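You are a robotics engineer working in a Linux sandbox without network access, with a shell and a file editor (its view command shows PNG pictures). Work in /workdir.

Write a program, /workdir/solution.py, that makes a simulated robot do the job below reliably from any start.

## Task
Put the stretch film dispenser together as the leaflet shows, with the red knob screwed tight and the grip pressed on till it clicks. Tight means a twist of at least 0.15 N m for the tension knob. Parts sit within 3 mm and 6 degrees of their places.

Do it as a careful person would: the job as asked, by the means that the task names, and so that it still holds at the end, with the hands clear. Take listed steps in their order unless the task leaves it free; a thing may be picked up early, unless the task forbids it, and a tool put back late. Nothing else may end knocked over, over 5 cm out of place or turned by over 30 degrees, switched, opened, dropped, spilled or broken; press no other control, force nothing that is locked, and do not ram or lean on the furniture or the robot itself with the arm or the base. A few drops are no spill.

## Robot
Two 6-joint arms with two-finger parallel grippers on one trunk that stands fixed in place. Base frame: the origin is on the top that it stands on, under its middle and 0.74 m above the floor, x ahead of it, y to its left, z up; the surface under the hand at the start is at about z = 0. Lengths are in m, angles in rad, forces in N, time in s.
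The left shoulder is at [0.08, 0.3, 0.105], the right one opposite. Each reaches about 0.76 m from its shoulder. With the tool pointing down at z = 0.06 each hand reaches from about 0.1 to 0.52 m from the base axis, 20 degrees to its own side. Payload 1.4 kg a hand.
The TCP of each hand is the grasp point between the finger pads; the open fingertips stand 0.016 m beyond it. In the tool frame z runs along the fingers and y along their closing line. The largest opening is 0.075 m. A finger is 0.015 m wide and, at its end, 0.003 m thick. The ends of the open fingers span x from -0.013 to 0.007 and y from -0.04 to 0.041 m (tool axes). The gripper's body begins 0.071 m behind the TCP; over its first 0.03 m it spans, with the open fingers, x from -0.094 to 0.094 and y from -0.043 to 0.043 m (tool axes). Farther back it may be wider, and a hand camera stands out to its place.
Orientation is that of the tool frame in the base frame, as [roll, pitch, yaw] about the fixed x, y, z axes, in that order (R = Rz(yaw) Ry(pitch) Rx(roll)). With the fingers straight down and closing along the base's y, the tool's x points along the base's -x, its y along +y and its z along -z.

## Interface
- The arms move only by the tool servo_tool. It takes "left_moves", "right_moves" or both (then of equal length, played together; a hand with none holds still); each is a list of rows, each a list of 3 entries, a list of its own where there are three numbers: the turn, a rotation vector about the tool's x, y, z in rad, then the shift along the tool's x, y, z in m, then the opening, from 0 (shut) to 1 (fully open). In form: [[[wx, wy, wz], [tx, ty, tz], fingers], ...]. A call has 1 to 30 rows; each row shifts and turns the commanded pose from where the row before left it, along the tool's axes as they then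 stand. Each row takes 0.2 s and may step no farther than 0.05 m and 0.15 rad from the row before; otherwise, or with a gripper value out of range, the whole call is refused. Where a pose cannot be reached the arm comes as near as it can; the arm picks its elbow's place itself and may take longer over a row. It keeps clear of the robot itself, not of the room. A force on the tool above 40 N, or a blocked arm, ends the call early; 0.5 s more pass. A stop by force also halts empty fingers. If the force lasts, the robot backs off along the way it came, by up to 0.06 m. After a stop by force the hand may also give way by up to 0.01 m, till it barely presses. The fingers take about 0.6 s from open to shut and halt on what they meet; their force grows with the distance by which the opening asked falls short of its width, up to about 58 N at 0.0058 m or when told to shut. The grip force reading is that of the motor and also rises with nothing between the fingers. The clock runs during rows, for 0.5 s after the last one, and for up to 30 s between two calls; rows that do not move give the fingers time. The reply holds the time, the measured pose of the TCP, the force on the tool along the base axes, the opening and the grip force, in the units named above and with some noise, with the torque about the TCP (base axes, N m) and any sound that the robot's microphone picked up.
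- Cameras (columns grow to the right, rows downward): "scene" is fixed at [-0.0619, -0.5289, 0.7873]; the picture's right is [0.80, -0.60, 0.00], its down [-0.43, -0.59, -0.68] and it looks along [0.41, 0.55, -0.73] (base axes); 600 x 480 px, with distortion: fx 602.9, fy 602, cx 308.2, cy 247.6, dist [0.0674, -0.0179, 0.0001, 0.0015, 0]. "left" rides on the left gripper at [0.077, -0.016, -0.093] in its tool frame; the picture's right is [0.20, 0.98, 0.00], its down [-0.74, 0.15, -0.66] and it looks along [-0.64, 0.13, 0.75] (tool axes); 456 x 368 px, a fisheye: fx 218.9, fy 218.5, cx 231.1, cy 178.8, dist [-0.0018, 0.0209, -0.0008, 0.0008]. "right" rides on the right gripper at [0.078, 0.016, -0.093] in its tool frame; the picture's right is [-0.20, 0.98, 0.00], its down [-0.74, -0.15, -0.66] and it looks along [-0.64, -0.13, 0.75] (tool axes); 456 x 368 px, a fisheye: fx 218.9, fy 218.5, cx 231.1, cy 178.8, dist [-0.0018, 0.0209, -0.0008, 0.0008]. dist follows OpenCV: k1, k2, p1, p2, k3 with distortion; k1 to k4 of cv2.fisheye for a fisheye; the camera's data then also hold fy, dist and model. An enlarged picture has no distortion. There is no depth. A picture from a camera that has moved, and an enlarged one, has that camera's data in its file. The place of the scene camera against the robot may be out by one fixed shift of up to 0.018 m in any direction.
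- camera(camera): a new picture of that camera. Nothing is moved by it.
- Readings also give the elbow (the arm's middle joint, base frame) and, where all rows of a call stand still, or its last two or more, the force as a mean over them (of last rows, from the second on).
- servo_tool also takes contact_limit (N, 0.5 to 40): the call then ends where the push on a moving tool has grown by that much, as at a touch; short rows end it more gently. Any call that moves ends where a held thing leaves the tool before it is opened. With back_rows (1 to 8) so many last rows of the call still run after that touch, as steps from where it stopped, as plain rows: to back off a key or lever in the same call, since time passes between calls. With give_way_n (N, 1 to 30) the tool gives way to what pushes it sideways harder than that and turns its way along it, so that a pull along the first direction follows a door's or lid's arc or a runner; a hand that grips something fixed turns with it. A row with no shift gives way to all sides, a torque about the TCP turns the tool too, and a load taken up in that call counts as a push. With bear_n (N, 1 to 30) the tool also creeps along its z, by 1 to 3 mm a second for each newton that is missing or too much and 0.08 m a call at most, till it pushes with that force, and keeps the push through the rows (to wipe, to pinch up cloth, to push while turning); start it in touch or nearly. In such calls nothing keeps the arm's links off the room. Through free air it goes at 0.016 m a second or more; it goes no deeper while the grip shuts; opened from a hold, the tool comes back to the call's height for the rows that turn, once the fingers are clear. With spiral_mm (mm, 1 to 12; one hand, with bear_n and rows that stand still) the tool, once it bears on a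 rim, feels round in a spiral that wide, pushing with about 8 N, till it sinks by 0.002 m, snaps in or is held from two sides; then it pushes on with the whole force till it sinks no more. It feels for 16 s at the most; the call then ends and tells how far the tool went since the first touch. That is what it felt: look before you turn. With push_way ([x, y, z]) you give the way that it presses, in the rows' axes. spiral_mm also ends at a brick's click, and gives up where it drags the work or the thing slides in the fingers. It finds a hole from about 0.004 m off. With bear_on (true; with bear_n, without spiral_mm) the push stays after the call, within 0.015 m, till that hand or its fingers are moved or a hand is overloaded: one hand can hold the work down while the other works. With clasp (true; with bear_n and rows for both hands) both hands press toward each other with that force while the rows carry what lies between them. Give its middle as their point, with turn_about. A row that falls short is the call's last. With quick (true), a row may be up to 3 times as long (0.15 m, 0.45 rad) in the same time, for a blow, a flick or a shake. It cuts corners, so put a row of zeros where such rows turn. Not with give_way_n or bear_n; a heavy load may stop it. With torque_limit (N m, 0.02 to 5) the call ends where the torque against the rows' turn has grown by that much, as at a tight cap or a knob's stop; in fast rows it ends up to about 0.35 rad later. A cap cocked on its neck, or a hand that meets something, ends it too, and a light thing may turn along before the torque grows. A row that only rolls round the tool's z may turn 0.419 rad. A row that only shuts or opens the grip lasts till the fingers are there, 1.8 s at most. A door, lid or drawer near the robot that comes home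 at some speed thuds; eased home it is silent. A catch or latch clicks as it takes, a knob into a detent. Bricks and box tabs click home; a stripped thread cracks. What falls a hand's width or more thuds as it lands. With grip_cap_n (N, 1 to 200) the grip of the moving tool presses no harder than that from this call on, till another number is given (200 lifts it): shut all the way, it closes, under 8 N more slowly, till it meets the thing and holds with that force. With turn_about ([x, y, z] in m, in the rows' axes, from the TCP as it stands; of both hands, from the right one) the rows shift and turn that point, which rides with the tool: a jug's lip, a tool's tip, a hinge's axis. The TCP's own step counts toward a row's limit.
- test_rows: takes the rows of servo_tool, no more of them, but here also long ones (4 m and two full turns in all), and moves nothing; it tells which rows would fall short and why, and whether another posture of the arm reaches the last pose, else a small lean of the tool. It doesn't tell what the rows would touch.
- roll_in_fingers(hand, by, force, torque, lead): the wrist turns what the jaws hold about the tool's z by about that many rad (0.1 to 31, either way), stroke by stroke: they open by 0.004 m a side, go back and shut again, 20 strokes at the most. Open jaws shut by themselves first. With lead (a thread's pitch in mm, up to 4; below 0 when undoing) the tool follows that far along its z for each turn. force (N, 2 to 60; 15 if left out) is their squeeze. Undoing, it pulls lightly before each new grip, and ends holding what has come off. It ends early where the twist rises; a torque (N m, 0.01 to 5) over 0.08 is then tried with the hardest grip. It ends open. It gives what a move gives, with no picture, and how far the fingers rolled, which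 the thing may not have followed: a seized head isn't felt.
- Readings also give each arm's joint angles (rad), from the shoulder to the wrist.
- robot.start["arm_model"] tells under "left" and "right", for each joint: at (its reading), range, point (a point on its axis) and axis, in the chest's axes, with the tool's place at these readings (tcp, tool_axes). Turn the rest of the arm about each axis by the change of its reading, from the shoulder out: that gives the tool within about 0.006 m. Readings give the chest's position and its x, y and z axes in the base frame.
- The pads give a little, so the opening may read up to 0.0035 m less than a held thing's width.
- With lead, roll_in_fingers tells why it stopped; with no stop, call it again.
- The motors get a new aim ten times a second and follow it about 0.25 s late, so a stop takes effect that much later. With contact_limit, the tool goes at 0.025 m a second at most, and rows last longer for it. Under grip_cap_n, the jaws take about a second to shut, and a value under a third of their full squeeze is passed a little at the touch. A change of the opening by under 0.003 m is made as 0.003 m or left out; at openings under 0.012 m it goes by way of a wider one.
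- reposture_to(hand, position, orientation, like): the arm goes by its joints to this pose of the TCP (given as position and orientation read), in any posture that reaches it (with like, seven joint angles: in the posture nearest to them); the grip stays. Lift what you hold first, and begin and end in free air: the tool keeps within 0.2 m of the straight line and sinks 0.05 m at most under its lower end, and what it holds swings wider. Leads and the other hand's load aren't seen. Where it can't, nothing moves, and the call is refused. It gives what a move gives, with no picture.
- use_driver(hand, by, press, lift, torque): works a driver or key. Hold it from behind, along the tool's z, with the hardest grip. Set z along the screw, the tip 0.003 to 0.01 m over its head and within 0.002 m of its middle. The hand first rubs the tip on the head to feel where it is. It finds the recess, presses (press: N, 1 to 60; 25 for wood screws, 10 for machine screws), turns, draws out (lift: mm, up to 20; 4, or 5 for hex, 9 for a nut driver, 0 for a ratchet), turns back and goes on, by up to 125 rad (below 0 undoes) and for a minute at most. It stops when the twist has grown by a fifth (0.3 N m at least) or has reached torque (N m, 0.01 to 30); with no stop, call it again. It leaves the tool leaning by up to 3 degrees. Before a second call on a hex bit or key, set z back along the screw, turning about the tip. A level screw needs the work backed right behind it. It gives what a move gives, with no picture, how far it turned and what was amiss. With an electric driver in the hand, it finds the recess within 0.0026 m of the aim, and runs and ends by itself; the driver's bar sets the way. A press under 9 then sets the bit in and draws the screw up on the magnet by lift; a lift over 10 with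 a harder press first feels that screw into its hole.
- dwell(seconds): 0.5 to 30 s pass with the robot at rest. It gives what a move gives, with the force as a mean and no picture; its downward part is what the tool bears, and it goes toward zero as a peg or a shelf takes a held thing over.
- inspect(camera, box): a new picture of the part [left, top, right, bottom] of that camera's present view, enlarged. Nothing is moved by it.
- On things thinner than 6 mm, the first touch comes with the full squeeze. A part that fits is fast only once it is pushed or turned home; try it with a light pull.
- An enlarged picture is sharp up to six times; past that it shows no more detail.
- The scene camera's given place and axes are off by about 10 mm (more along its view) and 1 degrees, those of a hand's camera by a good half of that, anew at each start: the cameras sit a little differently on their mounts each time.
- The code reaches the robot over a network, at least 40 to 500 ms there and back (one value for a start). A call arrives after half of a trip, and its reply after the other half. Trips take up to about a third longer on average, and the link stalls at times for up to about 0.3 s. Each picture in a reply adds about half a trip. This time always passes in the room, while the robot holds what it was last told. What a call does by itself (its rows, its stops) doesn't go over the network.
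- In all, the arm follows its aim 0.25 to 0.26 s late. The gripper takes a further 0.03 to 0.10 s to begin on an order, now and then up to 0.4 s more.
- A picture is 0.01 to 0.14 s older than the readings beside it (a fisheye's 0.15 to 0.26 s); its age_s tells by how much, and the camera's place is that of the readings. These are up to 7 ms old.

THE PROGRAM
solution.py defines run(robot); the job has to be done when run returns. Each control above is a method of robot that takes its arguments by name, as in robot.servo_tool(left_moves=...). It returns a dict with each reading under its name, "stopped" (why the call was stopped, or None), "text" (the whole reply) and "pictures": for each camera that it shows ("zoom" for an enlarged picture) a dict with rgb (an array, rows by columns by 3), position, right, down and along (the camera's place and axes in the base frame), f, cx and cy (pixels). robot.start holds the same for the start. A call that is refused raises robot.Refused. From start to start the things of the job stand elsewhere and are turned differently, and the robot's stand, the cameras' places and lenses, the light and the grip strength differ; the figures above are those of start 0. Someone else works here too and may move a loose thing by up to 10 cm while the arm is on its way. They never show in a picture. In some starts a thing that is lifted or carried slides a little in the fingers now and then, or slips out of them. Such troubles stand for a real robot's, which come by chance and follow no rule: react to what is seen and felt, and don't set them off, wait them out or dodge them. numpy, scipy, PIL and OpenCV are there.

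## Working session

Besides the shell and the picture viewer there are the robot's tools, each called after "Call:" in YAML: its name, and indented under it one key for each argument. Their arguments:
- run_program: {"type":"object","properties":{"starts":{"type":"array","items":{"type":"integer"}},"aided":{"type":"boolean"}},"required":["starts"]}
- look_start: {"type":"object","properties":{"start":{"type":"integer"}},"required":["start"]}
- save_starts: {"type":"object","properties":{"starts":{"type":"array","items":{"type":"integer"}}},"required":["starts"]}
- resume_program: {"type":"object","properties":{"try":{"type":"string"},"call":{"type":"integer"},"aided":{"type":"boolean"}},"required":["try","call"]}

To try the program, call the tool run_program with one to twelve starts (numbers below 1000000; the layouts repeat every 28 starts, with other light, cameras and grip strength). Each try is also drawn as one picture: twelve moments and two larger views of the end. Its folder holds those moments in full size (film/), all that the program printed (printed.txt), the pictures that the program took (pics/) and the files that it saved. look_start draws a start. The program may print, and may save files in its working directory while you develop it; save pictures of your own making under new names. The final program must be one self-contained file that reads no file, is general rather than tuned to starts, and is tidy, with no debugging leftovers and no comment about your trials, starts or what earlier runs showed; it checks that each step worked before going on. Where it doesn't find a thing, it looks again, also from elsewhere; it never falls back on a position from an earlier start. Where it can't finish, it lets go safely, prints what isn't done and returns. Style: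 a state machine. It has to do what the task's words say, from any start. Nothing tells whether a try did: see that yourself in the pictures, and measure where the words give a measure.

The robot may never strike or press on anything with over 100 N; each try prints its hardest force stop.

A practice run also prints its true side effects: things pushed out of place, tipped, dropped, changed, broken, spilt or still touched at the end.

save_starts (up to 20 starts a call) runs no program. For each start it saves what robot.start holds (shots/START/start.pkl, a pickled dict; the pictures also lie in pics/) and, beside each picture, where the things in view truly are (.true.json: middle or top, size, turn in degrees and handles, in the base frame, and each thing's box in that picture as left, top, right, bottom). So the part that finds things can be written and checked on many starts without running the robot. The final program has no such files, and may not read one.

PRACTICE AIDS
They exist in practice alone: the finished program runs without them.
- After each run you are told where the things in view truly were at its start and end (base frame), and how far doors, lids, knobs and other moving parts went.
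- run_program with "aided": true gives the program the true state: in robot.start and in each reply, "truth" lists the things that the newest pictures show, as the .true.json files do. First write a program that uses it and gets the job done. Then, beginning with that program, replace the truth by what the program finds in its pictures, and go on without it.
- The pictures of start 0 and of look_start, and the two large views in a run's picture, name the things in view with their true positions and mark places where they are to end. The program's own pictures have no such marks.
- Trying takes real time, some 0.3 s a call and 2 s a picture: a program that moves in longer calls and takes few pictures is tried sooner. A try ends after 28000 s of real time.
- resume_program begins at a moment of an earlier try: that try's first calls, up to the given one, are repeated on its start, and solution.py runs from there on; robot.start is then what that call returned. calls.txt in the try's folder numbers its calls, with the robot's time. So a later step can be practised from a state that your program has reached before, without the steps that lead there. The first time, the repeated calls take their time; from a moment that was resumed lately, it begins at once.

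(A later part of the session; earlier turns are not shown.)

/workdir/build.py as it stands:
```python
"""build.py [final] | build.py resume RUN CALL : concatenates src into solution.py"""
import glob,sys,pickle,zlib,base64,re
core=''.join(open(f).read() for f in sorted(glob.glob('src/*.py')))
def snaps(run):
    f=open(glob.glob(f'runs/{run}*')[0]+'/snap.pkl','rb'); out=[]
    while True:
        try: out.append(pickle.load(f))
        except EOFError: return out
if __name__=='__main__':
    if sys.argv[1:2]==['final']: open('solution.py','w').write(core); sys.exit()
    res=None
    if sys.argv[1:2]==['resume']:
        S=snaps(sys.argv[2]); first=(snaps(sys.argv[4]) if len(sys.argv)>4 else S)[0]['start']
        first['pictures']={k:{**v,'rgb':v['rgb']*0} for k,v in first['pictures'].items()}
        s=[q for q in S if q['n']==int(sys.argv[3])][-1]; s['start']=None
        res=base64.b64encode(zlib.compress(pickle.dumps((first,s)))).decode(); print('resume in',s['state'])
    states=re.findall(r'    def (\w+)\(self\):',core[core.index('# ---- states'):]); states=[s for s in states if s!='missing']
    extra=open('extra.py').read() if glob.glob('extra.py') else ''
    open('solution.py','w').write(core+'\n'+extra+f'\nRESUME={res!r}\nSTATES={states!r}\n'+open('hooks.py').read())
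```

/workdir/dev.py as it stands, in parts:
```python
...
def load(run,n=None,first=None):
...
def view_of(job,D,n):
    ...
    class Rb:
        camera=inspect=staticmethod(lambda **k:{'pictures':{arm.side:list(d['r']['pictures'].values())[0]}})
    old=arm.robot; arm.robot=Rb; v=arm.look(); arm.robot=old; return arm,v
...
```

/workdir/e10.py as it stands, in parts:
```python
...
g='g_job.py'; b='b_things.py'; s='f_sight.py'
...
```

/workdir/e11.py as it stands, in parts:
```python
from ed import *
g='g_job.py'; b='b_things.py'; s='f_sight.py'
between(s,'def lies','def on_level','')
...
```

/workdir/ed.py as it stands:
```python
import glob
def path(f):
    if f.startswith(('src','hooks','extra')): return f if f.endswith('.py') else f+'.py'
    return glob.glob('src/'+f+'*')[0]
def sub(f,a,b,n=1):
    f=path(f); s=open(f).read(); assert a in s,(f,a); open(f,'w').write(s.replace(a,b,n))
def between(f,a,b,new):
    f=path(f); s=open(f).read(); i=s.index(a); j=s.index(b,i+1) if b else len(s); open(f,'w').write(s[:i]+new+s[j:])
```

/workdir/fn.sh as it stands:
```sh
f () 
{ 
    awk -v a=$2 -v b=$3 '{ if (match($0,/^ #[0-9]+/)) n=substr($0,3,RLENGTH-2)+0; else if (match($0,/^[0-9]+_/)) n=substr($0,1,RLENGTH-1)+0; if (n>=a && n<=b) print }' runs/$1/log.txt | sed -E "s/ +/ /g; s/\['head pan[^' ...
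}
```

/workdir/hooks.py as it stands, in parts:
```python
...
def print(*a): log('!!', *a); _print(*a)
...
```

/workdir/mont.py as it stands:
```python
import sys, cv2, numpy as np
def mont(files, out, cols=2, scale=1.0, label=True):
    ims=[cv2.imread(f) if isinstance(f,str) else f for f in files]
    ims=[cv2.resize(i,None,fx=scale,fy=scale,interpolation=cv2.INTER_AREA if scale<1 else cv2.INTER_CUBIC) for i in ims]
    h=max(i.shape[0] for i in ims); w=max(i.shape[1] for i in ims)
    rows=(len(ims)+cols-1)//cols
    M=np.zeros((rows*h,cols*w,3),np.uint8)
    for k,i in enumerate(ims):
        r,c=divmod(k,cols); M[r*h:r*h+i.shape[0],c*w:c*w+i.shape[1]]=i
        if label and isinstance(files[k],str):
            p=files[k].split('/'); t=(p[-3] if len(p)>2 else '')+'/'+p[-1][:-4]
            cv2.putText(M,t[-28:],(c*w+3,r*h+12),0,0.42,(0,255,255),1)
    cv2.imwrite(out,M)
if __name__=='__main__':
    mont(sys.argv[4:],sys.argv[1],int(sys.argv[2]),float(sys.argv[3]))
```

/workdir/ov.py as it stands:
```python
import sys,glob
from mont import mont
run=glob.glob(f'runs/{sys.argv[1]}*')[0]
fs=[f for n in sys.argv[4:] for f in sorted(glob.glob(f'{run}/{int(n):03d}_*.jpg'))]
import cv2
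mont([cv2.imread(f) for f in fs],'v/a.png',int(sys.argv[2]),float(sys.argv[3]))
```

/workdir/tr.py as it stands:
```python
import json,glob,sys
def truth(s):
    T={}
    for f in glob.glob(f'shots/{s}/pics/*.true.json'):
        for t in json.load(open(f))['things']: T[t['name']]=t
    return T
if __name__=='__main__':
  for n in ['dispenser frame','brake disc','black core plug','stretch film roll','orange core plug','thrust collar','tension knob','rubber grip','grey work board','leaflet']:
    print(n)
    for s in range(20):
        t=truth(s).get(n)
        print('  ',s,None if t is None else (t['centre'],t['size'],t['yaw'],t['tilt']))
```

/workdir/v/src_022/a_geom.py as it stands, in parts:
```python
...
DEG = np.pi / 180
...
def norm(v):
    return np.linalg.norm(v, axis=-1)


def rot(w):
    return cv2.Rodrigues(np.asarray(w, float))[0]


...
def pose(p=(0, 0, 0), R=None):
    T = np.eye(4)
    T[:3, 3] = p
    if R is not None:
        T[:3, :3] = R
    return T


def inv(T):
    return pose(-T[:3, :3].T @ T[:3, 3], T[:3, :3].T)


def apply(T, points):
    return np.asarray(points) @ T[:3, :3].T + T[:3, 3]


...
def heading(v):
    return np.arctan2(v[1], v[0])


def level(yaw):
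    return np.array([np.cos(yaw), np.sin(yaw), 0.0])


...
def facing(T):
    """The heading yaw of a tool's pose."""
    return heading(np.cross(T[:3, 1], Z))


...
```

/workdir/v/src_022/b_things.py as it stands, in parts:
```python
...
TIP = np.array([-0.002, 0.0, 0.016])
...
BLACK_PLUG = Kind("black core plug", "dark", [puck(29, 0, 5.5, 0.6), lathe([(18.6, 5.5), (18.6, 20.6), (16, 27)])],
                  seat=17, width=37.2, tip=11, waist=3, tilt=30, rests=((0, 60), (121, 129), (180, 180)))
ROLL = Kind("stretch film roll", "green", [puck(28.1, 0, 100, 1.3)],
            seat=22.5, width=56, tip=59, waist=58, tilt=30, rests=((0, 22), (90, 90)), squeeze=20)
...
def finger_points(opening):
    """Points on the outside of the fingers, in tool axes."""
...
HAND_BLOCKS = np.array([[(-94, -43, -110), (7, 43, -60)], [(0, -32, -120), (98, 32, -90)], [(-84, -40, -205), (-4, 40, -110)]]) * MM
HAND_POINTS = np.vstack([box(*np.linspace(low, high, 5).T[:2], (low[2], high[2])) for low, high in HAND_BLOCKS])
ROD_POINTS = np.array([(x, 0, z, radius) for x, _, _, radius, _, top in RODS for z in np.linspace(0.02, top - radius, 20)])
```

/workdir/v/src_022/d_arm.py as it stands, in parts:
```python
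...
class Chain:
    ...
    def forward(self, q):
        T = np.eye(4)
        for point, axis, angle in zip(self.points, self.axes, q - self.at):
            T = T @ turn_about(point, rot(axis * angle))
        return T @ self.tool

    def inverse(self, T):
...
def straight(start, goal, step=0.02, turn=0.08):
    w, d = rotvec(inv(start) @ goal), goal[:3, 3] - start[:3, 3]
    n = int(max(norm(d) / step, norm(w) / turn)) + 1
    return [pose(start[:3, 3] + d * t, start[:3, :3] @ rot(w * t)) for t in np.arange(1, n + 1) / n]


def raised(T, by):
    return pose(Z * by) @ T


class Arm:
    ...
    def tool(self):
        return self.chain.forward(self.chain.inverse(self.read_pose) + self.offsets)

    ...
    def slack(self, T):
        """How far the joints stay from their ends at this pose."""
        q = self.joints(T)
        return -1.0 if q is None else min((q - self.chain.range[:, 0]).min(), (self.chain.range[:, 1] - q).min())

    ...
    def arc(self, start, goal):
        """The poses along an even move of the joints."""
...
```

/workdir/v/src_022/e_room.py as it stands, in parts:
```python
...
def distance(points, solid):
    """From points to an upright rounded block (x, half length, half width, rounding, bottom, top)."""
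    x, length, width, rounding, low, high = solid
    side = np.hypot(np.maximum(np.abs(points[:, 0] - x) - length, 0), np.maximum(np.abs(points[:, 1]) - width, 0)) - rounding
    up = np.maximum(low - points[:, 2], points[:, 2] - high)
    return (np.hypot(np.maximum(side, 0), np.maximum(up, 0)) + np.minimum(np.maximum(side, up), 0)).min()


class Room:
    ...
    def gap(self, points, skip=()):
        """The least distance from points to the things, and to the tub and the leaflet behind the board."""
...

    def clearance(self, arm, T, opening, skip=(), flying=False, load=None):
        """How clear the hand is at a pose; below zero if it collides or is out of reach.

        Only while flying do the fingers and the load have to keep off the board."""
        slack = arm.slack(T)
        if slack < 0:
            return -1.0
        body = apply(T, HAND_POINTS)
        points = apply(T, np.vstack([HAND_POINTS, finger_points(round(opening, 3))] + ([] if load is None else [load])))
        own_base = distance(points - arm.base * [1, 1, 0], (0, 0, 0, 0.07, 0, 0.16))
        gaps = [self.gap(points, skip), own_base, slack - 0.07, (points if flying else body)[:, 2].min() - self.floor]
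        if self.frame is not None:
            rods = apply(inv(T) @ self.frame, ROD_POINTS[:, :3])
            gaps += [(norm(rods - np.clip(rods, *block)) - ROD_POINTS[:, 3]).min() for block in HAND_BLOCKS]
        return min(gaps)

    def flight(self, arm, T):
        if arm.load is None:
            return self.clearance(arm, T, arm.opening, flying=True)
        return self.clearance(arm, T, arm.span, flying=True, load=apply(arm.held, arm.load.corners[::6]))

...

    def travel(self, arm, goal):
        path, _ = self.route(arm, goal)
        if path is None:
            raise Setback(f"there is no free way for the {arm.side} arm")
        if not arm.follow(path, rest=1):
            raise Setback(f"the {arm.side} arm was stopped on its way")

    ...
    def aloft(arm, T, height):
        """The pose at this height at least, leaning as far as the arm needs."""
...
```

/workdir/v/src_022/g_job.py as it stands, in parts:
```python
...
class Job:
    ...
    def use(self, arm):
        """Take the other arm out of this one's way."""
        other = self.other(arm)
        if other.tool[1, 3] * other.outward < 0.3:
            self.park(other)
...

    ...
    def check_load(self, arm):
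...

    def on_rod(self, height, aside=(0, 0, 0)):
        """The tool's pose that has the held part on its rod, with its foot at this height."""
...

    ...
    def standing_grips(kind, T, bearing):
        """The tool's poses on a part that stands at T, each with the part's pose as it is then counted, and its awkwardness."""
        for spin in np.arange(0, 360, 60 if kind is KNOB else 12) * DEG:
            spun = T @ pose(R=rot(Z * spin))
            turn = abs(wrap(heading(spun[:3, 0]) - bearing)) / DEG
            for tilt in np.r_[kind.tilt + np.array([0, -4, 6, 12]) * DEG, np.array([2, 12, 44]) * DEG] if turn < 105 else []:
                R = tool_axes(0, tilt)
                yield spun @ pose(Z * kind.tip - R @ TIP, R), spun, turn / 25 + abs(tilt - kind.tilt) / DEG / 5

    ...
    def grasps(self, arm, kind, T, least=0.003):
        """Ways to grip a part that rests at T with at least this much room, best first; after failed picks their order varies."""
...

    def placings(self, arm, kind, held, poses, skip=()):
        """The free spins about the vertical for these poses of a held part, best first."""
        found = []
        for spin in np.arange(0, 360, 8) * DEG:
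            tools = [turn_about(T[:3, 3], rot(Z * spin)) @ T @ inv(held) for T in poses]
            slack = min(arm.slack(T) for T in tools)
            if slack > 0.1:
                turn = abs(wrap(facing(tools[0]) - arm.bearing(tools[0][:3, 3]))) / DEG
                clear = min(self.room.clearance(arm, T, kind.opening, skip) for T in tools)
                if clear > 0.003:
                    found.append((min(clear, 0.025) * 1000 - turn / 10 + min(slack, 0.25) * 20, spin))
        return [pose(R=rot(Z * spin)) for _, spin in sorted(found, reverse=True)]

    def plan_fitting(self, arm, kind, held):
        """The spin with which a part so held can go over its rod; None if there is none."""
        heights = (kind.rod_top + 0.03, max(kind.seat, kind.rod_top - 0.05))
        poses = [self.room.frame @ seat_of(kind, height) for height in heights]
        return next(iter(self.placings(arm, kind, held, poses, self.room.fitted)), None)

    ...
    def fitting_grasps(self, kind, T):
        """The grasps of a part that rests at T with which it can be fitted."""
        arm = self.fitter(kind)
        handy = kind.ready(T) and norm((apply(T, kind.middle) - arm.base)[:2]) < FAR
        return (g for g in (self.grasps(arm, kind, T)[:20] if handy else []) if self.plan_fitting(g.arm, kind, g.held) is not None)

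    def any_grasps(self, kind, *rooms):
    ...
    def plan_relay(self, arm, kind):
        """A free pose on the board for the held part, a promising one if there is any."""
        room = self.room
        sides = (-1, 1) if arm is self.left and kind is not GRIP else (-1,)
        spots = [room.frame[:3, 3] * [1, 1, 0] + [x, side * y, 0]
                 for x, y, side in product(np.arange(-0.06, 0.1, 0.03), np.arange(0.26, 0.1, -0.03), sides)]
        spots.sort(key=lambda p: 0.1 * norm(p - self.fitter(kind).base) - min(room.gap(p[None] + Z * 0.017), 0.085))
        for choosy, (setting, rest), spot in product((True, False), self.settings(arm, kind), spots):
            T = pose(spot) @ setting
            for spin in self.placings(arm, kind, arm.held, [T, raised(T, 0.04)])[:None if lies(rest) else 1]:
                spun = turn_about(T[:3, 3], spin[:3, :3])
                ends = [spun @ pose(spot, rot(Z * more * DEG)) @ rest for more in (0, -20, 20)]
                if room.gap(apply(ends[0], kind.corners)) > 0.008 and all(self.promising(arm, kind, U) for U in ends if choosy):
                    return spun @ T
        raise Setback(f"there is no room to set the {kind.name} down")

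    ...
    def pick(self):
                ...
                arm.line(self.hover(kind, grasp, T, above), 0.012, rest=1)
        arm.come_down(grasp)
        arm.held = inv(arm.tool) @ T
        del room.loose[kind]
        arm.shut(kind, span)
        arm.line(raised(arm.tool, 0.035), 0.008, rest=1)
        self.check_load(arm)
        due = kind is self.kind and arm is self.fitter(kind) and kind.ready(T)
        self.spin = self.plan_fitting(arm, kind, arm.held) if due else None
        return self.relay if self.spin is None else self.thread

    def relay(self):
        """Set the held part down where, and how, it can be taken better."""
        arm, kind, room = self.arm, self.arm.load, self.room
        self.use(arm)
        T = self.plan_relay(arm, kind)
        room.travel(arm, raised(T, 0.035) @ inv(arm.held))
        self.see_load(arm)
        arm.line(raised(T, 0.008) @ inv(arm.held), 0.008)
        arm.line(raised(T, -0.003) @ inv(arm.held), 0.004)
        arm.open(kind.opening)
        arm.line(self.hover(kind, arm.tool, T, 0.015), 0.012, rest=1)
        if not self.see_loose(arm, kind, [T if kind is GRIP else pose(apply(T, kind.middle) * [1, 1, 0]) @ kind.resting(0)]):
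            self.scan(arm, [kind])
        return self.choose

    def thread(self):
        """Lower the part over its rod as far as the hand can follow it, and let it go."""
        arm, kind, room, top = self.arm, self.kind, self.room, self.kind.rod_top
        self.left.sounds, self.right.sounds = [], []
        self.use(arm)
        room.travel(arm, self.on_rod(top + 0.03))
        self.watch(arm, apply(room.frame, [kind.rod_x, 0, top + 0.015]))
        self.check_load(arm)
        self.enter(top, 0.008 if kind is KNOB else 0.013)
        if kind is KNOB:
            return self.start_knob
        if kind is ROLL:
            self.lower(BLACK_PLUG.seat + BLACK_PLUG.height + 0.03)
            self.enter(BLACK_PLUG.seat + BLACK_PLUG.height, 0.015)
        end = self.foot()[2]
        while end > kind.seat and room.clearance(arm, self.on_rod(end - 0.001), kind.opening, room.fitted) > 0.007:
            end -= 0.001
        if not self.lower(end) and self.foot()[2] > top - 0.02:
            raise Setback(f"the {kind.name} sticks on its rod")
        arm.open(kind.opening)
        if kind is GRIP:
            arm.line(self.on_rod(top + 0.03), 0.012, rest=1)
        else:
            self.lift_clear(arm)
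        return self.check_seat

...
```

```bash
cd /workdir && . ./fn.sh; f 022_start44 138 226 "miss|^== (choose|recover)|line<line|see_frame|see_from|fused" | cut -c1-150 | head -64
```

```text
138_see_fitted ok 0.91 n150 right black core plug -0.6 [0.367, 0.064, 0.043] 0
== pick stretch film roll left call 138 cpu 28
 #139 211.4s r travel<park n17 [ 261.4 -390.5 253.5] F [0.5, 0.2, 0.3] Tz -0.06 w 0.075 0.2 
 #140 215.3s l travel<pick n16 [403.4 299.3 170.3] F [1.0, 0.1, 1.0] Tz -0.02 w 0.0748 0.1 
141_see_loose ok 0.97 n224 left stretch film roll [419.9 312.7 9.1] shift [-0.2 1.8 -0.7] lean 1 h -117 err [12.6 13. -3. ] ttilt 0
143_see_loose ok 0.98 n202 left stretch film roll [419.9 312.1 9.2] shift [ 0. -0.6 0.2] lean 1 h -94 err [12.9 12.5 -2.8] ttilt 0
 #148 225.0s l shut<pick n3 {'grip_cap_n': 20} [401.8 299.2 80.2] F [-0.3, -0.5, -0.4] Tz 0.01 w 0.0556 18.0 
150_see_load ok 0.94 n155 left stretch film roll held [27.5 -0.1 66.9] axis [-29.6 -0.1] err [12.2 11.8 -3.3] ttilt 1
== relay stretch film roll left call 150 cpu 29
 #151 233.9s l travel<relay n17 [268.2 297.7 119.5] F [1.0, -0.2, -0.8] Tz 0.02 w 0.055 17.9 
153_see_load ok 0.97 n142 left stretch film roll held [ 37.2 -1.2 102.5] axis [-28. 0.7] err [12. 5.7 -1.5] ttilt 3
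 #156 238.4s l open<relay n2 [264.2 300.6 117.9] F [1.3, 1.0, 1.5] Tz 0.0 w 0.0729 0.1 
158_see_loose ok 1.00 n204 left stretch film roll [282.7 301.3 10.9] shift [ 0.3 1. -1.1] lean 0 h -107 err [11.7 6.1 -1.1] ttilt 0
== pick stretch film roll left call 158 cpu 33
 #159 242.1s l travel<pick n4 [265.1 296.5 171.7] F [-0.9, -0.8, -1.5] Tz 0.03 w 0.0729 0.0 
160_see_loose ok 1.00 n230 left stretch film roll [283. 300.7 10.9] shift [ 0.3 -0.6 -0. ] lean 0 h -138 err [11.9 5.6 -1.1] ttilt 0
162_see_loose ok 0.99 n204 left stretch film roll [283.1 300.6 10.9] shift [ 0.1 -0.1 0. ] lean 0 h -100 err [12.1 5.4 -1.1] ttilt 0
 #167 252.1s l shut<pick n3 {'grip_cap_n': 20} [266.3 297. 78.9] F [-0.1, 0.0, 0.2] Tz 0.02 w 0.055 16.4 
169_see_load ok 1.00 n162 left stretch film roll held [25.9 0.2 65. ] axis [-29.4 -0.3] err [12.3 4.9 -1.4] ttilt 1
== relay stretch film roll left call 169 cpu 34
 #170 258.0s l travel<relay n4 [266.8 297.6 116.1] F [0.8, 1.2, 0.0] Tz 0.05 w 0.055 17.2 
171_see_load ok 1.00 n160 left stretch film roll held [26. 0.2 64.9] axis [-29.6 -0.4] err [11.6 5.6 -0.8] ttilt 0
 #174 262.3s l open<relay n2 [266.5 297.4 79. ] F [-1.1, -0.5, 0.5] Tz 0.02 w 0.0729 0.2 
176_see_loose ok 1.00 n211 left stretch film roll [282.2 300.4 11. ] shift [-0.2 0.1 -1. ] lean 0 h -122 err [12.1 5.3 -1. ] ttilt 0
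== pick stretch film roll left call 176 cpu 37
 #177 266.6s l travel<pick n4 [264.1 296.3 171.4] F [-0.4, 0.9, -0.5] Tz -0.02 w 0.0729 0.0 
178_see_loose ok 1.00 n230 left stretch film roll [282.5 301.1 10.9] shift [ 0.3 0.7 -0.1] lean 0 h -113 err [12.4 5.8 -1.1] ttilt 0
180_see_loose ok 1.00 n206 left stretch film roll [282.4 301.8 11. ] shift [-0. 0.7 0.1] lean 0 h -95 err [12.4 6.5 -1. ] ttilt 0
 #185 276.4s l shut<pick n3 {'grip_cap_n': 20} [265.4 297.5 80.6] F [0.4, 0.2, 0.5] Tz 0.04 w 0.0556 17.3 
187_see_load ok 1.00 n163 left stretch film roll held [26.9 -0.2 66.8] axis [-29.6 0.1] err [11.6 5.6 -0.9] ttilt 1
== relay stretch film roll left call 187 cpu 38
 #188 285.8s l travel<relay n20 [265.5 288.4 118.2] F [1.5, 1.3, -0.4] Tz -0.04 w 0.0556 17.2 
189_see_load ok 0.95 n156 left stretch film roll held [27. -0.2 66.7] axis [-29.5 0.2] err [11. 8.2 -0.9] ttilt 1
 #192 289.9s l open<relay n2 [267.7 288.9 80.9] F [-0.9, 0.1, 1.5] Tz 0.01 w 0.0736 0.0 
194_see_loose ok 0.98 n203 left stretch film roll [282.2 300.8 11.1] shift [-0.3 0.5 -0.9] lean 1 h -78 err [10.3 8.9 -0.9] ttilt 0
== pick stretch film roll left call 194 cpu 41
 #195 294.6s l travel<pick n6 [266.1 285.9 171.7] F [-0.6, 1.9, -0.8] Tz 0.01 w 0.0736 0.1 
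196_see_loose ok 1.00 n233 left stretch film roll [281.7 301.2 11.1] shift [-0.5 0.4 0. ] lean 1 h -67 err [10. 9.4 -0.9] ttilt 0
198_see_loose ok 0.98 n202 left stretch film roll [282.2 301.8 10.7] shift [ 0.5 0.6 -0.4] lean 1 h -67 err [10.5 10.1 -1.3] ttilt 0
 #202 303.2s l shut<pick n3 {'grip_cap_n': 20} [267.9 287.7 79.8] F [1.2, 0.8, 0.9] Tz -0.05 w 0.0557 16.7 
205_see_load ok 0.99 n155 left stretch film roll held [45. -0.7 91.8] axis [-29.8 0.4] err [11.8 9.6 -0.5] ttilt 0
== relay stretch film roll left call 205 cpu 43
 #206 309.4s l travel<relay n5 [267.2 289.7 144.6] F [0.0, -0.2, -1.9] Tz 0.04 w 0.0553 17.2 
207_see_load ok 1.00 n206 left stretch film roll held [45. -0.7 91.9] axis [-30. 0.4] err [12. 9.6 -1.1] ttilt 1
 #210 313.6s l open<relay n2 [268.5 290.9 111.2] F [-0.3, 0.5, 0.7] Tz 0.03 w 0.0734 0.2 
212_see_loose ok 0.98 n211 left stretch film roll [282.1 300.4 11.4] shift [-0.3 0.1 -0.6] lean 1 h -87 err [11.1 9.5 -0.6] ttilt 0
== pick stretch film roll left call 212 cpu 45
 #213 322.8s l travel<pick n27 [269.3 300.9 173.7] F [1.4, 2.4, 1.6] Tz -0.03 w 0.0734 0.0 
214_see_loose ok 0.99 n235 left stretch film roll [283.5 296.2 11.4] shift [ 1.4 -4.1 -0. ] lean 1 h -89 err [12.5 5.7 -0.6] ttilt 0
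216_see_loose ok 0.97 n239 left stretch film roll [281.9 295.7 10.7] shift [-1.6 -0.6 -0.6] lean 1 h -67 err [11.1 5.1 -1.3] ttilt 0
 #219 330.4s l shut<pick n3 {'grip_cap_n': 20} [267.8 295.7 79.8] F [0.2, 0.0, 1.0] Tz 0.0 w 0.0554 16.3 
221_see_load ok 0.97 n162 left stretch film roll held [38. -0. 58.3] axis [-43.2 -0.2] err [11.6 4.6 -0.4] ttilt 1
== thread stretch film roll left call 221 cpu 47
 #222 339.4s l travel<thread n30 [345.7 175.8 251.8] F [-0.6, 1.3, -2.1] Tz -0.01 w 0.0554 16.5 
 #223 342.0s l travel<thread n10 [353.8 79.4 262.3] F [-0.6, 0.5, -2.7] Tz -0.01 w 0.0554 16.5 
 #224 346.1s r travel<watch n17 [278.9 -86.6 261.6] F [0.1, -0.7, -0.4] Tz -0.01 w 0.075 0.1 
225_see_load ok 0.87 n146 left stretch film roll held [38.2 0. 58.2] axis [-43.4 0. ] err [19. 5. -0.8] ttilt 2
```

```bash
cd /workdir && . ./fn.sh; f 022_start36 100 126 "miss|^== (choose|recover)|line<line|see_frame|see_from|fused" | cut -c1-150 | head -30; f 022_start36 160 170 "miss|^== (choose|recover)|line<line|see_frame|see_from|fused" | cut -c1-150 | head; grep -ah "left the tool" runs/01[789]*/log.txt runs/02*/log.txt | sed -E 's/.* (l|r) ([a-z_<]+) (n[0-9]+).*(stopped in row [0-9]+).*/\2 \3 \4/' | tr '\n' ';'; python3 ov.py 022_start36 4 0.62 104 110 111 112 113 114 115 116 117 118
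```

```text
 #100 165.3s r travel<park n29 [ 266.1 -403.7 256.9] F [0.8, 0.6, 0.8] Tz -0.05 w 0.075 0.1 
 #101 172.5s l travel<pick n30 [371.2 521.2 147.3] F [2.5, 2.0, 1.2] Tz 0.04 w 0.075 0.1 
 #102 175.3s l travel<pick n11 [383.7 514.6 108.2] F [-0.6, -0.7, -0.8] Tz 0.0 w 0.075 0.1 
103_see_loose ok 0.95 n193 left black core plug [366.8 509.7 17.4] shift [-2.9 -1.5 2.4] lean 0 h 157 err [-21.3 16.7 4.9] ttilt 0
104_see_loose ok 0.89 n158 left stretch film roll [352.4 427.5 14.1] shift [-2.4 -5.4 0.9] lean 0 h 167 err [-17. 12.6 2.1] ttilt 0
106_see_loose ok 0.91 n170 left black core plug [366.4 509.3 17.8] shift [-0.4 -0.4 0.4] lean 0 h 153 err [-21.6 16.3 5.3] ttilt 0
 #109 181.9s l shut<pick n3 {'grip_cap_n': 40} [380.6 513. 38. ] F [0.7, 1.0, 0.9] Tz -0.02 w 0.0547 35.1 
see_load no view
!! Setback: the black core plug does not sit well in the hand
== relay black core plug left call 112 cpu 25
 #113 193.8s l travel<relay n30 [267.9 374.2 88.3] F [-0.1, 1.6, 0.5] Tz 0.0 w 0.0547 36.0 
 #114 195.1s l travel<relay n3 [261.8 366.9 79.1] F [-0.9, 0.0, -1.9] Tz -0.04 w 0.0547 35.1 
see_load no view
 #118 199.1s l open<relay n2 [263.3 365.8 40.1] F [0.3, 0.2, 1.0] Tz -0.02 w 0.0747 0.1 
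120_see_loose ok 0.63 n115 left black core plug [262.7 369.1 14.6] shift [3.1 0.5 2.6] lean 1 h -136 err [-12.5 12.9 2.1] ttilt 0
== pick black core plug left call 120 cpu 28
 #121 206.2s l travel<pick n12 [271.4 368.3 109.7] F [0.0, 0.4, -1.1] Tz 0.04 w 0.0747 0.1 
122_see_loose ok 0.90 n169 left black core plug [262.3 367.9 14.5] shift [-0.4 -1.2 -0.1] lean 0 h -144 err [-12.8 11.9 2. ] ttilt 0
123_see_loose NO 0.40 n57 left stretch film roll [343.2 354.1 41.3] shift [ -9.2 -73.5 27.1] lean 99 h 69 err [ 8.1 61.1 -6.7] ttilt 90
125_see_loose ok 0.75 n141 left black core plug [262.3 367.6 14.2] shift [ 0. -0.3 -0.3] lean 0 h 174 err [-12.8 11.6 1.7] ttilt 0
160_see_fitted ok 0.93 n152 right black core plug -1.9 [0.367, 0.215, 0.043] 0
== pick stretch film roll left call 160 cpu 34
 #161 265.7s r travel<park n29 [ 267.6 -403.5 256.9] F [0.8, 0.3, 2.3] Tz 0.02 w 0.075 0.1 
 #162 269.2s l travel<pick n14 [362. 410.4 182.4] F [0.6, 0.6, -0.1] Tz 0.05 w 0.0747 0.1 
163_see_loose NO 0.38 n42 left stretch film roll [342.1 389.9 15.5] shift [-10.3 -37.7 1.4] lean 12 h -77 err [-8.5 40.8 24.4] ttilt 90
166_see_loose NO 0.44 n100 left stretch film roll [337.9 338.9 42.3] shift [-52. -7.1 2.2] lean 90 h 81 err [-7.1 49.2 2.5] ttilt 90
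!! Setback: the stretch film roll was not seen where it had been
== survey stretch film roll left call 166 cpu 38
 #167 275.9s l travel<lookouts n10 [327.6 331. 236.2] F [-2.4, -0.7, -2.7] Tz 0.03 w 0.0747 0.0 
169_see_loose ok 0.90 n202 left stretch film roll [333.7 305.4 40.5] shift [ 1.6 -3.8 0.4] lean 90 h 81 err [-11.4 15.8 0.9] ttilt 90
travel<thread n26 stopped in row 7;travel<relay n30 stopped in row 30;travel<thread n18 stopped in row 14;travel<thread n30 stopped in row 5;travel<relay n20 stopped in row 20;travel<thread n23 stopped in row 10;line<line n4 stopped in row 4;travel<relay n18 stopped in row 10;line<line n6 stopped in row 6;line<line n6 stopped in row 5;travel<thread n24 stopped in row 4;line<line n3 stopped in row 1;travel<relay n17 stopped in row 4;travel<thread n16 stopped in row 3;line<line n6 stopped in row 6;travel<relay n9 stopped in row 5;
```

View /workdir/v/a.png

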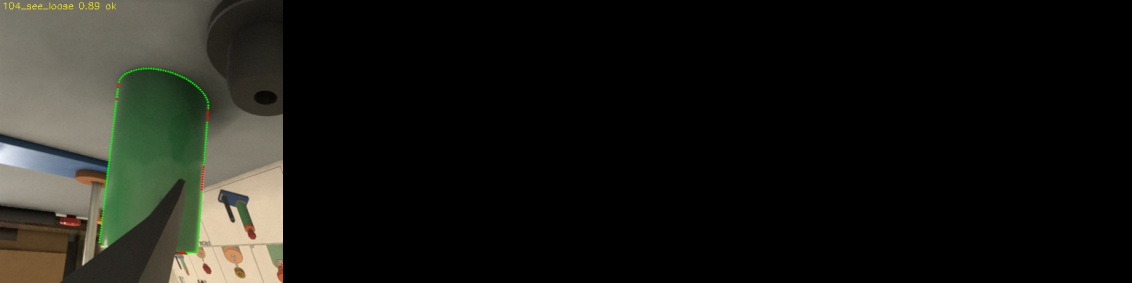

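```bash
cd /workdir && . ./fn.sh; f 022_start36 104 119 "^== (choose|recover)|see_frame|see_from|fused" | cut -c1-150 | head -40; cat > t30.py <<'EOF'
import sys
from dev import *
run=sys.argv[1]; job,D=load(run)
ims=[]
for k in map(int,sys.argv[2:]):
    for name,p in D[k]['r'].get('pictures',{}).items():
        im=np.ascontiguousarray(p['rgb'][:,:,::-1]).copy(); cv2.putText(im,f'{k} {name}',(3,16),0,.6,(0,255,255),2); ims.append(cv2.resize(im,(456,456*im.shape[0]//im.shape[1])))
mont(ims,'v/a.png',4,0.62)
EOF
python3 t30.py 022_start36 103 104 106 111 112 115 120 123; ls runs/022_start36/film
```

```text
104_see_loose ok 0.89 n158 left stretch film roll [352.4 427.5 14.1] shift [-2.4 -5.4 0.9] lean 0 h 167 err [-17. 12.6 2.1] ttilt 0
 #105 177.5s l line<line n5 [380.8 514.4 63. ] F [-2.0, -1.9, 0.4] Tz 0.0 w 0.075 0.1 
 miss [ 0.2 0.6 -0.1] [-0.2 0. 0.2]
106_see_loose ok 0.91 n170 left black core plug [366.4 509.3 17.8] shift [-0.4 -0.4 0.4] lean 0 h 153 err [-21.6 16.3 5.3] ttilt 0
 #107 179.0s l line<line n3 [380.2 514.2 43.4] F [-0.9, -2.0, 0.6] Tz 0.0 w 0.075 0.1 
 miss [-0.1 0.7 1. ] [-0.2 -0.4 0.2]
 #108 180.1s l line<line n2 [380.4 512.7 39.7] F [-0.2, 0.2, -0.3] Tz 0.01 w 0.075 0.1 
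 miss [ 0.1 -0.7 0.3] [ 0.1 -0.2 -0.1]
 #109 181.9s l shut<pick n3 {'grip_cap_n': 40} [380.6 513. 38. ] F [0.7, 1.0, 0.9] Tz -0.02 w 0.0547 35.1 
 #110 183.7s l line<line n6 [379.5 511.3 67.7] F [0.8, 0.1, -1.1] Tz -0.02 w 0.0547 35.3 
 miss [-1. -1.7 -5.3] [-0.6 0.4 -0. ] foot [ 57.5 276.8 33.9]
see_load no view
!! Setback: the black core plug does not sit well in the hand
 #112 185.4s l line<line n6 [380.5 511.6 97.1] F [0.3, 0.6, -1.3] Tz -0.01 w 0.0547 35.5 
 miss [ 1. 0.4 -20.6] [ 0. -0. -0.1] foot [ 58.6 277.1 63.3]
== relay black core plug left call 112 cpu 25
 #113 193.8s l travel<relay n30 [267.9 374.2 88.3] F [-0.1, 1.6, 0.5] Tz 0.0 w 0.0547 36.0 
 #114 195.1s l travel<relay n3 [261.8 366.9 79.1] F [-0.9, 0.0, -1.9] Tz -0.04 w 0.0547 35.1 
see_load no view
 #116 196.7s l line<line n4 [262.5 364.7 50.4] F [-0.4, 0.8, -2.2] Tz -0.04 w 0.0547 35.7 
 miss [ 0.6 -0.7 0.8] [0.3 0. 0. ] foot [-53.4 141.8 8.7]
 #117 197.9s l line<line n3 [262.9 366.5 42.3] F [-1.1, -0.9, 3.4] Tz 0.07 w 0.0547 35.7 
 miss [1. 1. 3.6] [ 0.1 -0.4 0.3] foot [-52.7 143.5 0.7]
 #118 199.1s l open<relay n2 [263.3 365.8 40.1] F [0.3, 0.2, 1.0] Tz -0.02 w 0.0747 0.1 
 #119 200.6s l line<line n4 [261.9 364.5 70.4] F [-0.2, 0.0, -0.5] Tz -0.02 w 0.0747 0.1 
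 miss [-1.3 -1.2 -1.9] [-0.1 0.3 0. ]
00_0s.png
01_45s.png
02_85s.png
03_127s.png
04_185s.png
05_266s.png
06_335s.png
07_469s.png
08_660s.png
09_818s.png
10_963s.png
11_1088s.png
```

View /workdir/v/a.png

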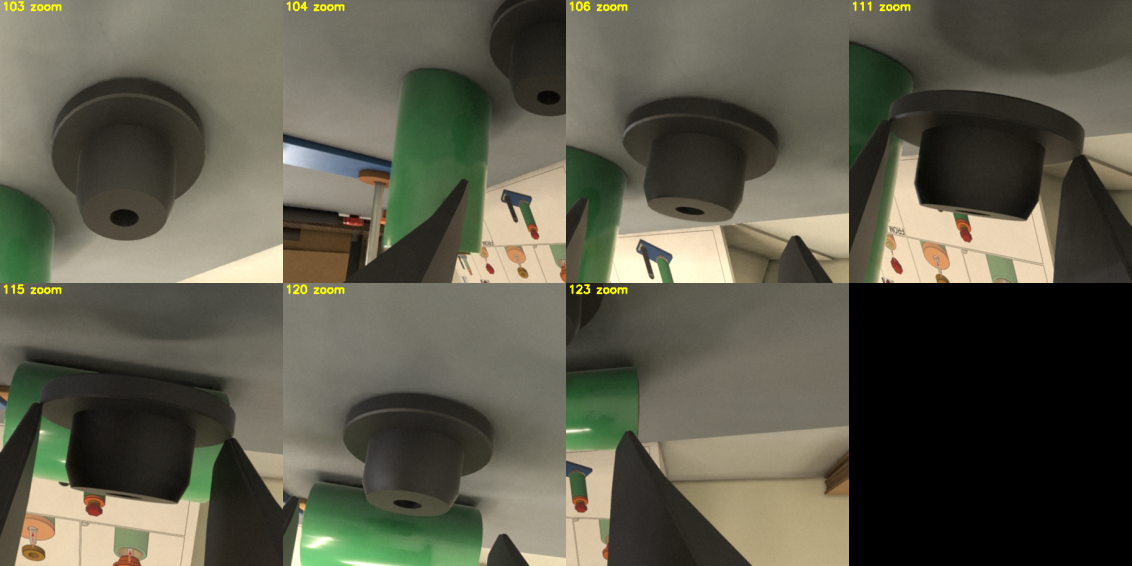

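```bash
cd /workdir && cat > t31.py <<'EOF'
from dev import *
job,D=load('022_start36',112); arm=job.left; room=job.room
print(np.round(np.array([r[1] for r in D[112]['kw']['left_moves']]).sum(0)*1e3,1), D[112]['r']['text'][:700])
print('q',arm.chain.inverse(arm.read_pose),D[112]['r']['left_joint angles'],D[110]['r']['left_joint angles']); print(np.round(arm.chain.range,2).tolist(), np.degrees(arm.offsets))
print('roll',room.loose[ROLL][:3,3]*1e3, 'tilt',np.degrees(np.arcsin(-arm.tool[2,0])),'facing',np.degrees(facing(arm.tool)))
T=arm.read_pose
for r in D[113]['kw']['left_moves']:
    T=T@pose(r[1],rot(r[0])); U=arm.chain.forward(arm.chain.inverse(T)+arm.offsets)
    print(np.round(U[:3,3]*1e3),round(np.degrees(facing(U))),round(np.degrees(np.arcsin(-U[2,0]))),round(room.flight(arm,U)*1e3),round(arm.slack(U),2),end=' | ')
EOF
python3 t31.py
```

```text
[-35.9   1.8 -34.8] clock: 185.4
left_position: [0.3805, 0.5116, 0.0971]
left_orientation: [3.088, 0.801, 2.056]
left_wrist_force: [0.3, 0.6, -1.3]
left_ft_torque: [0.0, -0.05, -0.01]
left_grip_width: 0.0547
left_grasp_force: 35.5
left_joint angles: [-0.812, 0.56, 0.0, 1.3, 1.531, 0.801, -1.976]
left_elbow: [0.1701, 0.4162, 0.329]
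left hand out of reach, approached as far as the arm can: row 4 (row 4: joint 4 at its end (1 is at the shoulder); short by 0.009 m and 0.0 rad)
right_position: [0.2659, -0.4044, 0.257]
right_orientation: [-3.14, 0.56, 2.627]
right_wrist_force: [0.3, 0.7, -0.6]
right_ft_torque: [-0.03, 0.0, 0.0]
right_grip_width: 0.075
right_grasp_force: 0.0
right_joint angles: [-0.454, -0.365, 0.0, 1
q [-0.8  0.6  1.3  1.5  0.8 -2. ] [-0.812, 0.56, 0.0, 1.3, 1.531, 0.801, -1.976] [-0.813, 0.572, 0.0, 1.4, 1.422, 0.801, -1.977]
[[-2.58, 3.02], [-1.54, 2.06], [0.57, 3.05], [-1.54, 1.54], [0.03, 3.11], [-2.06, 2.06]] [-2.1 -0.6  0.7  2.2  2.4 -0.5]
roll [352.4 427.5  14.1] tilt 44.41337195716965 facing -58.88831794488123
[357. 514. 100.] -58 44 -41 0.03 | [354. 510. 103.] -56 43 -15 0.05 | [350. 505. 105.] -55 43 11 0.08 | [347. 501. 108.] -54 42 7 0.11 | [344. 496. 110.] -53 42 3 0.13 | [340. 492. 112.] -51 41 -1 0.16 | [336. 487. 114.] -50 41 -4 0.19 | [333. 482. 115.] -49 41 -6 0.21 | [329. 477. 116.] -48 40 -8 0.24 | [325. 472. 117.] -46 40 -12 0.26 | [321. 467. 118.] -45 40 -16 0.29 | [318. 462. 118.] -44 39 -18 0.32 | [314. 457. 118.] -42 39 -18 0.34 | [310. 452. 118.] -41 39 -16 0.37 | [306. 447. 118.] -39 39 -12 0.4 | [302. 442. 117.] -38 39 -11 0.42 | [298. 438. 116.] -37 39 -10 0.45 | [294. 433. 115.] -35 39 -7 0.47 | [290. 428. 113.] -34 39 -4 0.5 | [287. 423. 111.] -33 39 0 0.53 | [283. 418. 109.] -31 39 4 0.55 | [279. 413. 106.] -30 40 9 0.58 | [276. 409. 104.] -28 40 14 0.61 | [272. 404. 101.] -27 40 18 0.63 | [269. 400.  98.] -26 41 23 0.66 | [265. 395.  94.] -24 41 28 0.69 | [262. 391.  90.] -23 41 32 0.68 | [259. 387.  86.] -21 42 36 0.64 | [256. 383.  82.] -20 42 41 0.6 | [253. 379.  78.] -19 43 35 0.56 | 
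```

```bash
cd /workdir && python3 - <<'EOF'
from ed import *
between('e_room','    def clearance(','    def travel(','''    def margins(self, arm, T, opening, skip=(), flying=False, load=None):
        """How far the hand keeps from its joints' ends, its own foot, the board and the things at a pose.

        Only while flying do the fingers and the load have to keep off the board."""
        body = apply(T, HAND_POINTS)
        points = apply(T, np.vstack([HAND_POINTS, finger_points(round(opening, 3))] + ([] if load is None else [load])))
        own_base = distance(points - arm.base * [1, 1, 0], (0, 0, 0, 0.07, 0, 0.16))
        gaps = [self.gap(points, skip)]
        if self.frame is not None:
            rods = apply(inv(T) @ self.frame, ROD_POINTS[:, :3])
            gaps += [(norm(rods - np.clip(rods, *block)) - ROD_POINTS[:, 3]).min() for block in HAND_BLOCKS]
        return np.array([arm.slack(T) - 0.07, own_base, (points if flying else body)[:, 2].min() - self.floor, min(gaps)])

    def flying_margins(self, arm, T):
        if arm.load is None:
            return self.margins(arm, T, arm.opening, flying=True)
        return self.margins(arm, T, arm.span, flying=True, load=apply(arm.held, arm.load.corners[::6]))

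    def clearance(self, arm, T, opening, skip=()):
        """How clear the hand is at a pose; below zero if it collides or is out of reach."""
        return self.margins(arm, T, opening, skip).min() if arm.slack(T) > 0 else -1.0

    def flight(self, arm, T):
        """The same for a hand that is on its way, with what it holds."""
        return self.flying_margins(arm, T).min()

    def route(self, arm, goal):
        """The freest way to a pose, over the things where that is needed, and by how much it is less free than wished."""
        start, best = arm.tool, (None, 1.0)
        for height, squared in [(h, False) for h in np.r_[0, np.arange(0.08, 0.33, 0.04)]] + [(h, True) for h in (0.16, 0.2, 0.24, 0.28)]:
            up = self.aloft(arm, start, height) if not squared else self.aloft(arm, self.squared(arm, start), height)
            over = self.aloft(arm, self.squared(arm, goal) if squared else goal, height)
            if up is None or over is None:
                continue
            join = arm.arc if squared else lambda a, b: [] if a is b else straight(a, b, 0.025)
            path = join(start, up) + arm.arc(up, over) + join(over, goal)
            gaps = np.array([self.flying_margins(arm, T) for T in [start] + path])
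            places = np.array([T[:3, 3] for T in [start] + path])[:, None]
            wished = np.minimum(gaps[0] + 0.2 * norm(places - places[0]), gaps[-1] + 0.2 * norm(places - places[-1]))
            lack = (np.minimum(wished - 0.003, 0.025) - gaps).max()
            if lack < best[1] and (lack <= 0 or (gaps >= np.minimum(gaps[0], 0.001)).all()):
                best = (path, lack)
            if lack <= 0:
                break
        return best

''')
sub('g_job','''    def placings(self, arm, kind, held, poses, skip=()):
        """The free spins about the vertical for these poses of a held part, best first."""''','''    def placings(self, arm, kind, held, poses, skip=(), spare=1.0):
        """The free spins about the vertical for these poses of a held part, best first; spare scales the room asked for."""''')
sub('g_job','''            if slack > 0.1:
''','''            if slack > 0.075 + 0.025 * spare:
''')
sub('g_job','''                if clear > 0.003:
''','''                if clear > 0.003 * spare:
''')
sub('g_job','''    def plan_fitting(self, arm, kind, held):''','''    def plan_fitting(self, arm, kind, held, spare=0.3):''')
sub('g_job','self.placings(arm, kind, held, poses, self.room.fitted)), None)','self.placings(arm, kind, held, poses, self.room.fitted, spare)), None)')
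sub('g_job','''        return (g for g in (self.grasps(arm, kind, T)[:20] if handy else []) if self.plan_fitting(g.arm, kind, g.held) is not None)
''','''        return (grasp for spare, grasp in product((1.8, 1), self.grasps(arm, kind, T)[:20] if handy else [])
                if self.plan_fitting(arm, kind, grasp.held, spare) is not None)
''')
sub('b_things','seat=17, width=37.2, tip=11,','seat=17, width=37.2, tip=12,')
sub('g_job','''                yield spun @ pose(Z * kind.tip - R @ TIP, R), spun,''','''                tip = kind.tip + 0.006 * max(0, tilt - kind.tilt)
                yield spun @ pose(Z * tip - R @ TIP, R), spun,''')
sub('g_job','''        self.spin = self.plan_fitting(arm, kind, arm.held) if due else None
        return self.relay if self.spin is None else self.thread
''','''        self.spin = self.plan_fitting(arm, kind, arm.held) if due else None
        return self.relay if self.spin is None else self.bring

    def bring(self):
        """Carry a tall part to beside its rod, and see there that it has not slid down so far as to hit the tip."""
        arm, kind, room = self.arm, self.kind, self.room
        self.use(arm)
        over = self.on_rod(kind.rod_top + 0.03)
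        beside = [pose(0.06 * level(heading(arm.tool[:3, 3] - over[:3, 3]) + turn * DEG)) @ over for turn in (0, 40, -40, 80, -80, 120, -120)]
        beside = [T for T in beside if room.flight(arm, T) > 0.025]
        if kind.height > 0.05 and beside:
            room.travel(arm, beside[0])
            self.check_load(arm)
            self.spin = self.plan_fitting(arm, kind, arm.held)
        return self.relay if self.spin is None else self.thread
''')
sub('g_job','''        self.left.sounds, self.right.sounds = [], []
        self.use(arm)
        room.travel(arm, self.on_rod(top + 0.03))''','''        self.left.sounds, self.right.sounds = [], []
        room.travel(arm, self.on_rod(top + 0.03))''')
sub('g_job','room.travel(arm, raised(T, 0.035) @ inv(arm.held))','room.travel(arm, raised(T, 0.035 + 0.015 * (kind is ROLL)) @ inv(arm.held))')
sub('g_job','self.placings(arm, kind, arm.held, [T, raised(T, 0.04)])','self.placings(arm, kind, arm.held, [T, raised(T, 0.04 + 0.01 * (kind is ROLL))])')
EOF
grep -n "flying=\|load=" src/*.py | head; timeout 550 python3 plan_test.py 2>&1 | tail -20 | cut -c1-200
```

```text
src/e_room.py:41:    def margins(self, arm, T, opening, skip=(), flying=False, load=None):
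src/e_room.py:56:            return self.margins(arm, T, arm.opening, flying=True)
src/e_room.py:57:        return self.margins(arm, T, arm.span, flying=True, load=apply(arm.held, arm.load.corners[::6]))
0 0.115 braL16 blaL16 strL84 oraR18> oraL68 thrL9 tenR24> tenL25 rubR47 11s
1 0.115 braL16 blaL26 strL78 oraR20> oraL49 thrL19 tenR22> tenL25 rubR4 11s
2 0.115 braL21 blaL16 strL98 oraR33> oraL49 thrL20 tenR68> tenL25 rubR82 9s
3 0.115 braL9 blaL20 thrR19> strL99 oraR14> oraL26 thrL49 tenR28> tenL25 rubR57 10s
4 0.115 braL10 blaL40 strL65 oraR19> oraL48 thrL22 tenR28> tenL25 rubR82 8s
5 0.115 braL21 blaL33 thrR19> strL69 oraR26> oraL26 thrL49 tenR16> tenL25 rubR82 11s
6 0.165 braL11 blaL21 strL60 oraR25> oraL49 thrL23 rubR18> tenR10> tenL40 rubR82 15s
7 0.065 braL16 blaL16 strL97 oraR17> oraL33 thrR16> thrL33 tenR14> tenL55 rubR44 17s
8 0.215 braL32 blaL4 strL101 oraL18 thrL17 tenR22> tenL42 rubR47 8s
9 0.115 braL18 blaL17 thrR20> strL82 oraR31> oraL26 thrL49 tenR25> tenL25 rubR64 17s
10 0.115 braL16 blaL21 strL85 oraR30> oraL49 thrL36 tenR37> tenL25 rubR13 13s
11 0.065 braL35 blaL15 thrR3> strL88 oraR16> oraL24 thrL33 tenR45> tenL55 rubR22> rubR75 16s
12 0.115 braL27 blaL34 strL67 oraL53 thrL20 tenR44> tenL25 rubR16> rubR82 5s
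13 0.215 braL16 blaL24 strL58 oraL16 thrL61 tenR12> tenL42 rubR56 4s
14 0.115 braL21 blaL16 strL96 oraR25> oraL68 thrL8 tenR24> tenL25 rubR72 9s
15 0.115 braL8> braL30 blaL54 strL88 oraR33> oraL52 thrL32 tenR29> tenL25 rubR10 17s
16 0.065 braL18 blaL19 strL98 oraR28> oraL33 thrL15 tenR15> tenL55 rubR82 8s
17 0.115 braL10 blaL26 strL72 oraR18> oraL49 thrL17 tenL40 rubR40 8s
18 0.115 braL7 blaL20 thrR22> strL84 oraR16> oraL26 thrL49 tenL40 rubR21 10s
19 0.115 braL21 blaL21 strL88 oraL28 thrL28 tenL40 rubR32 3s
```

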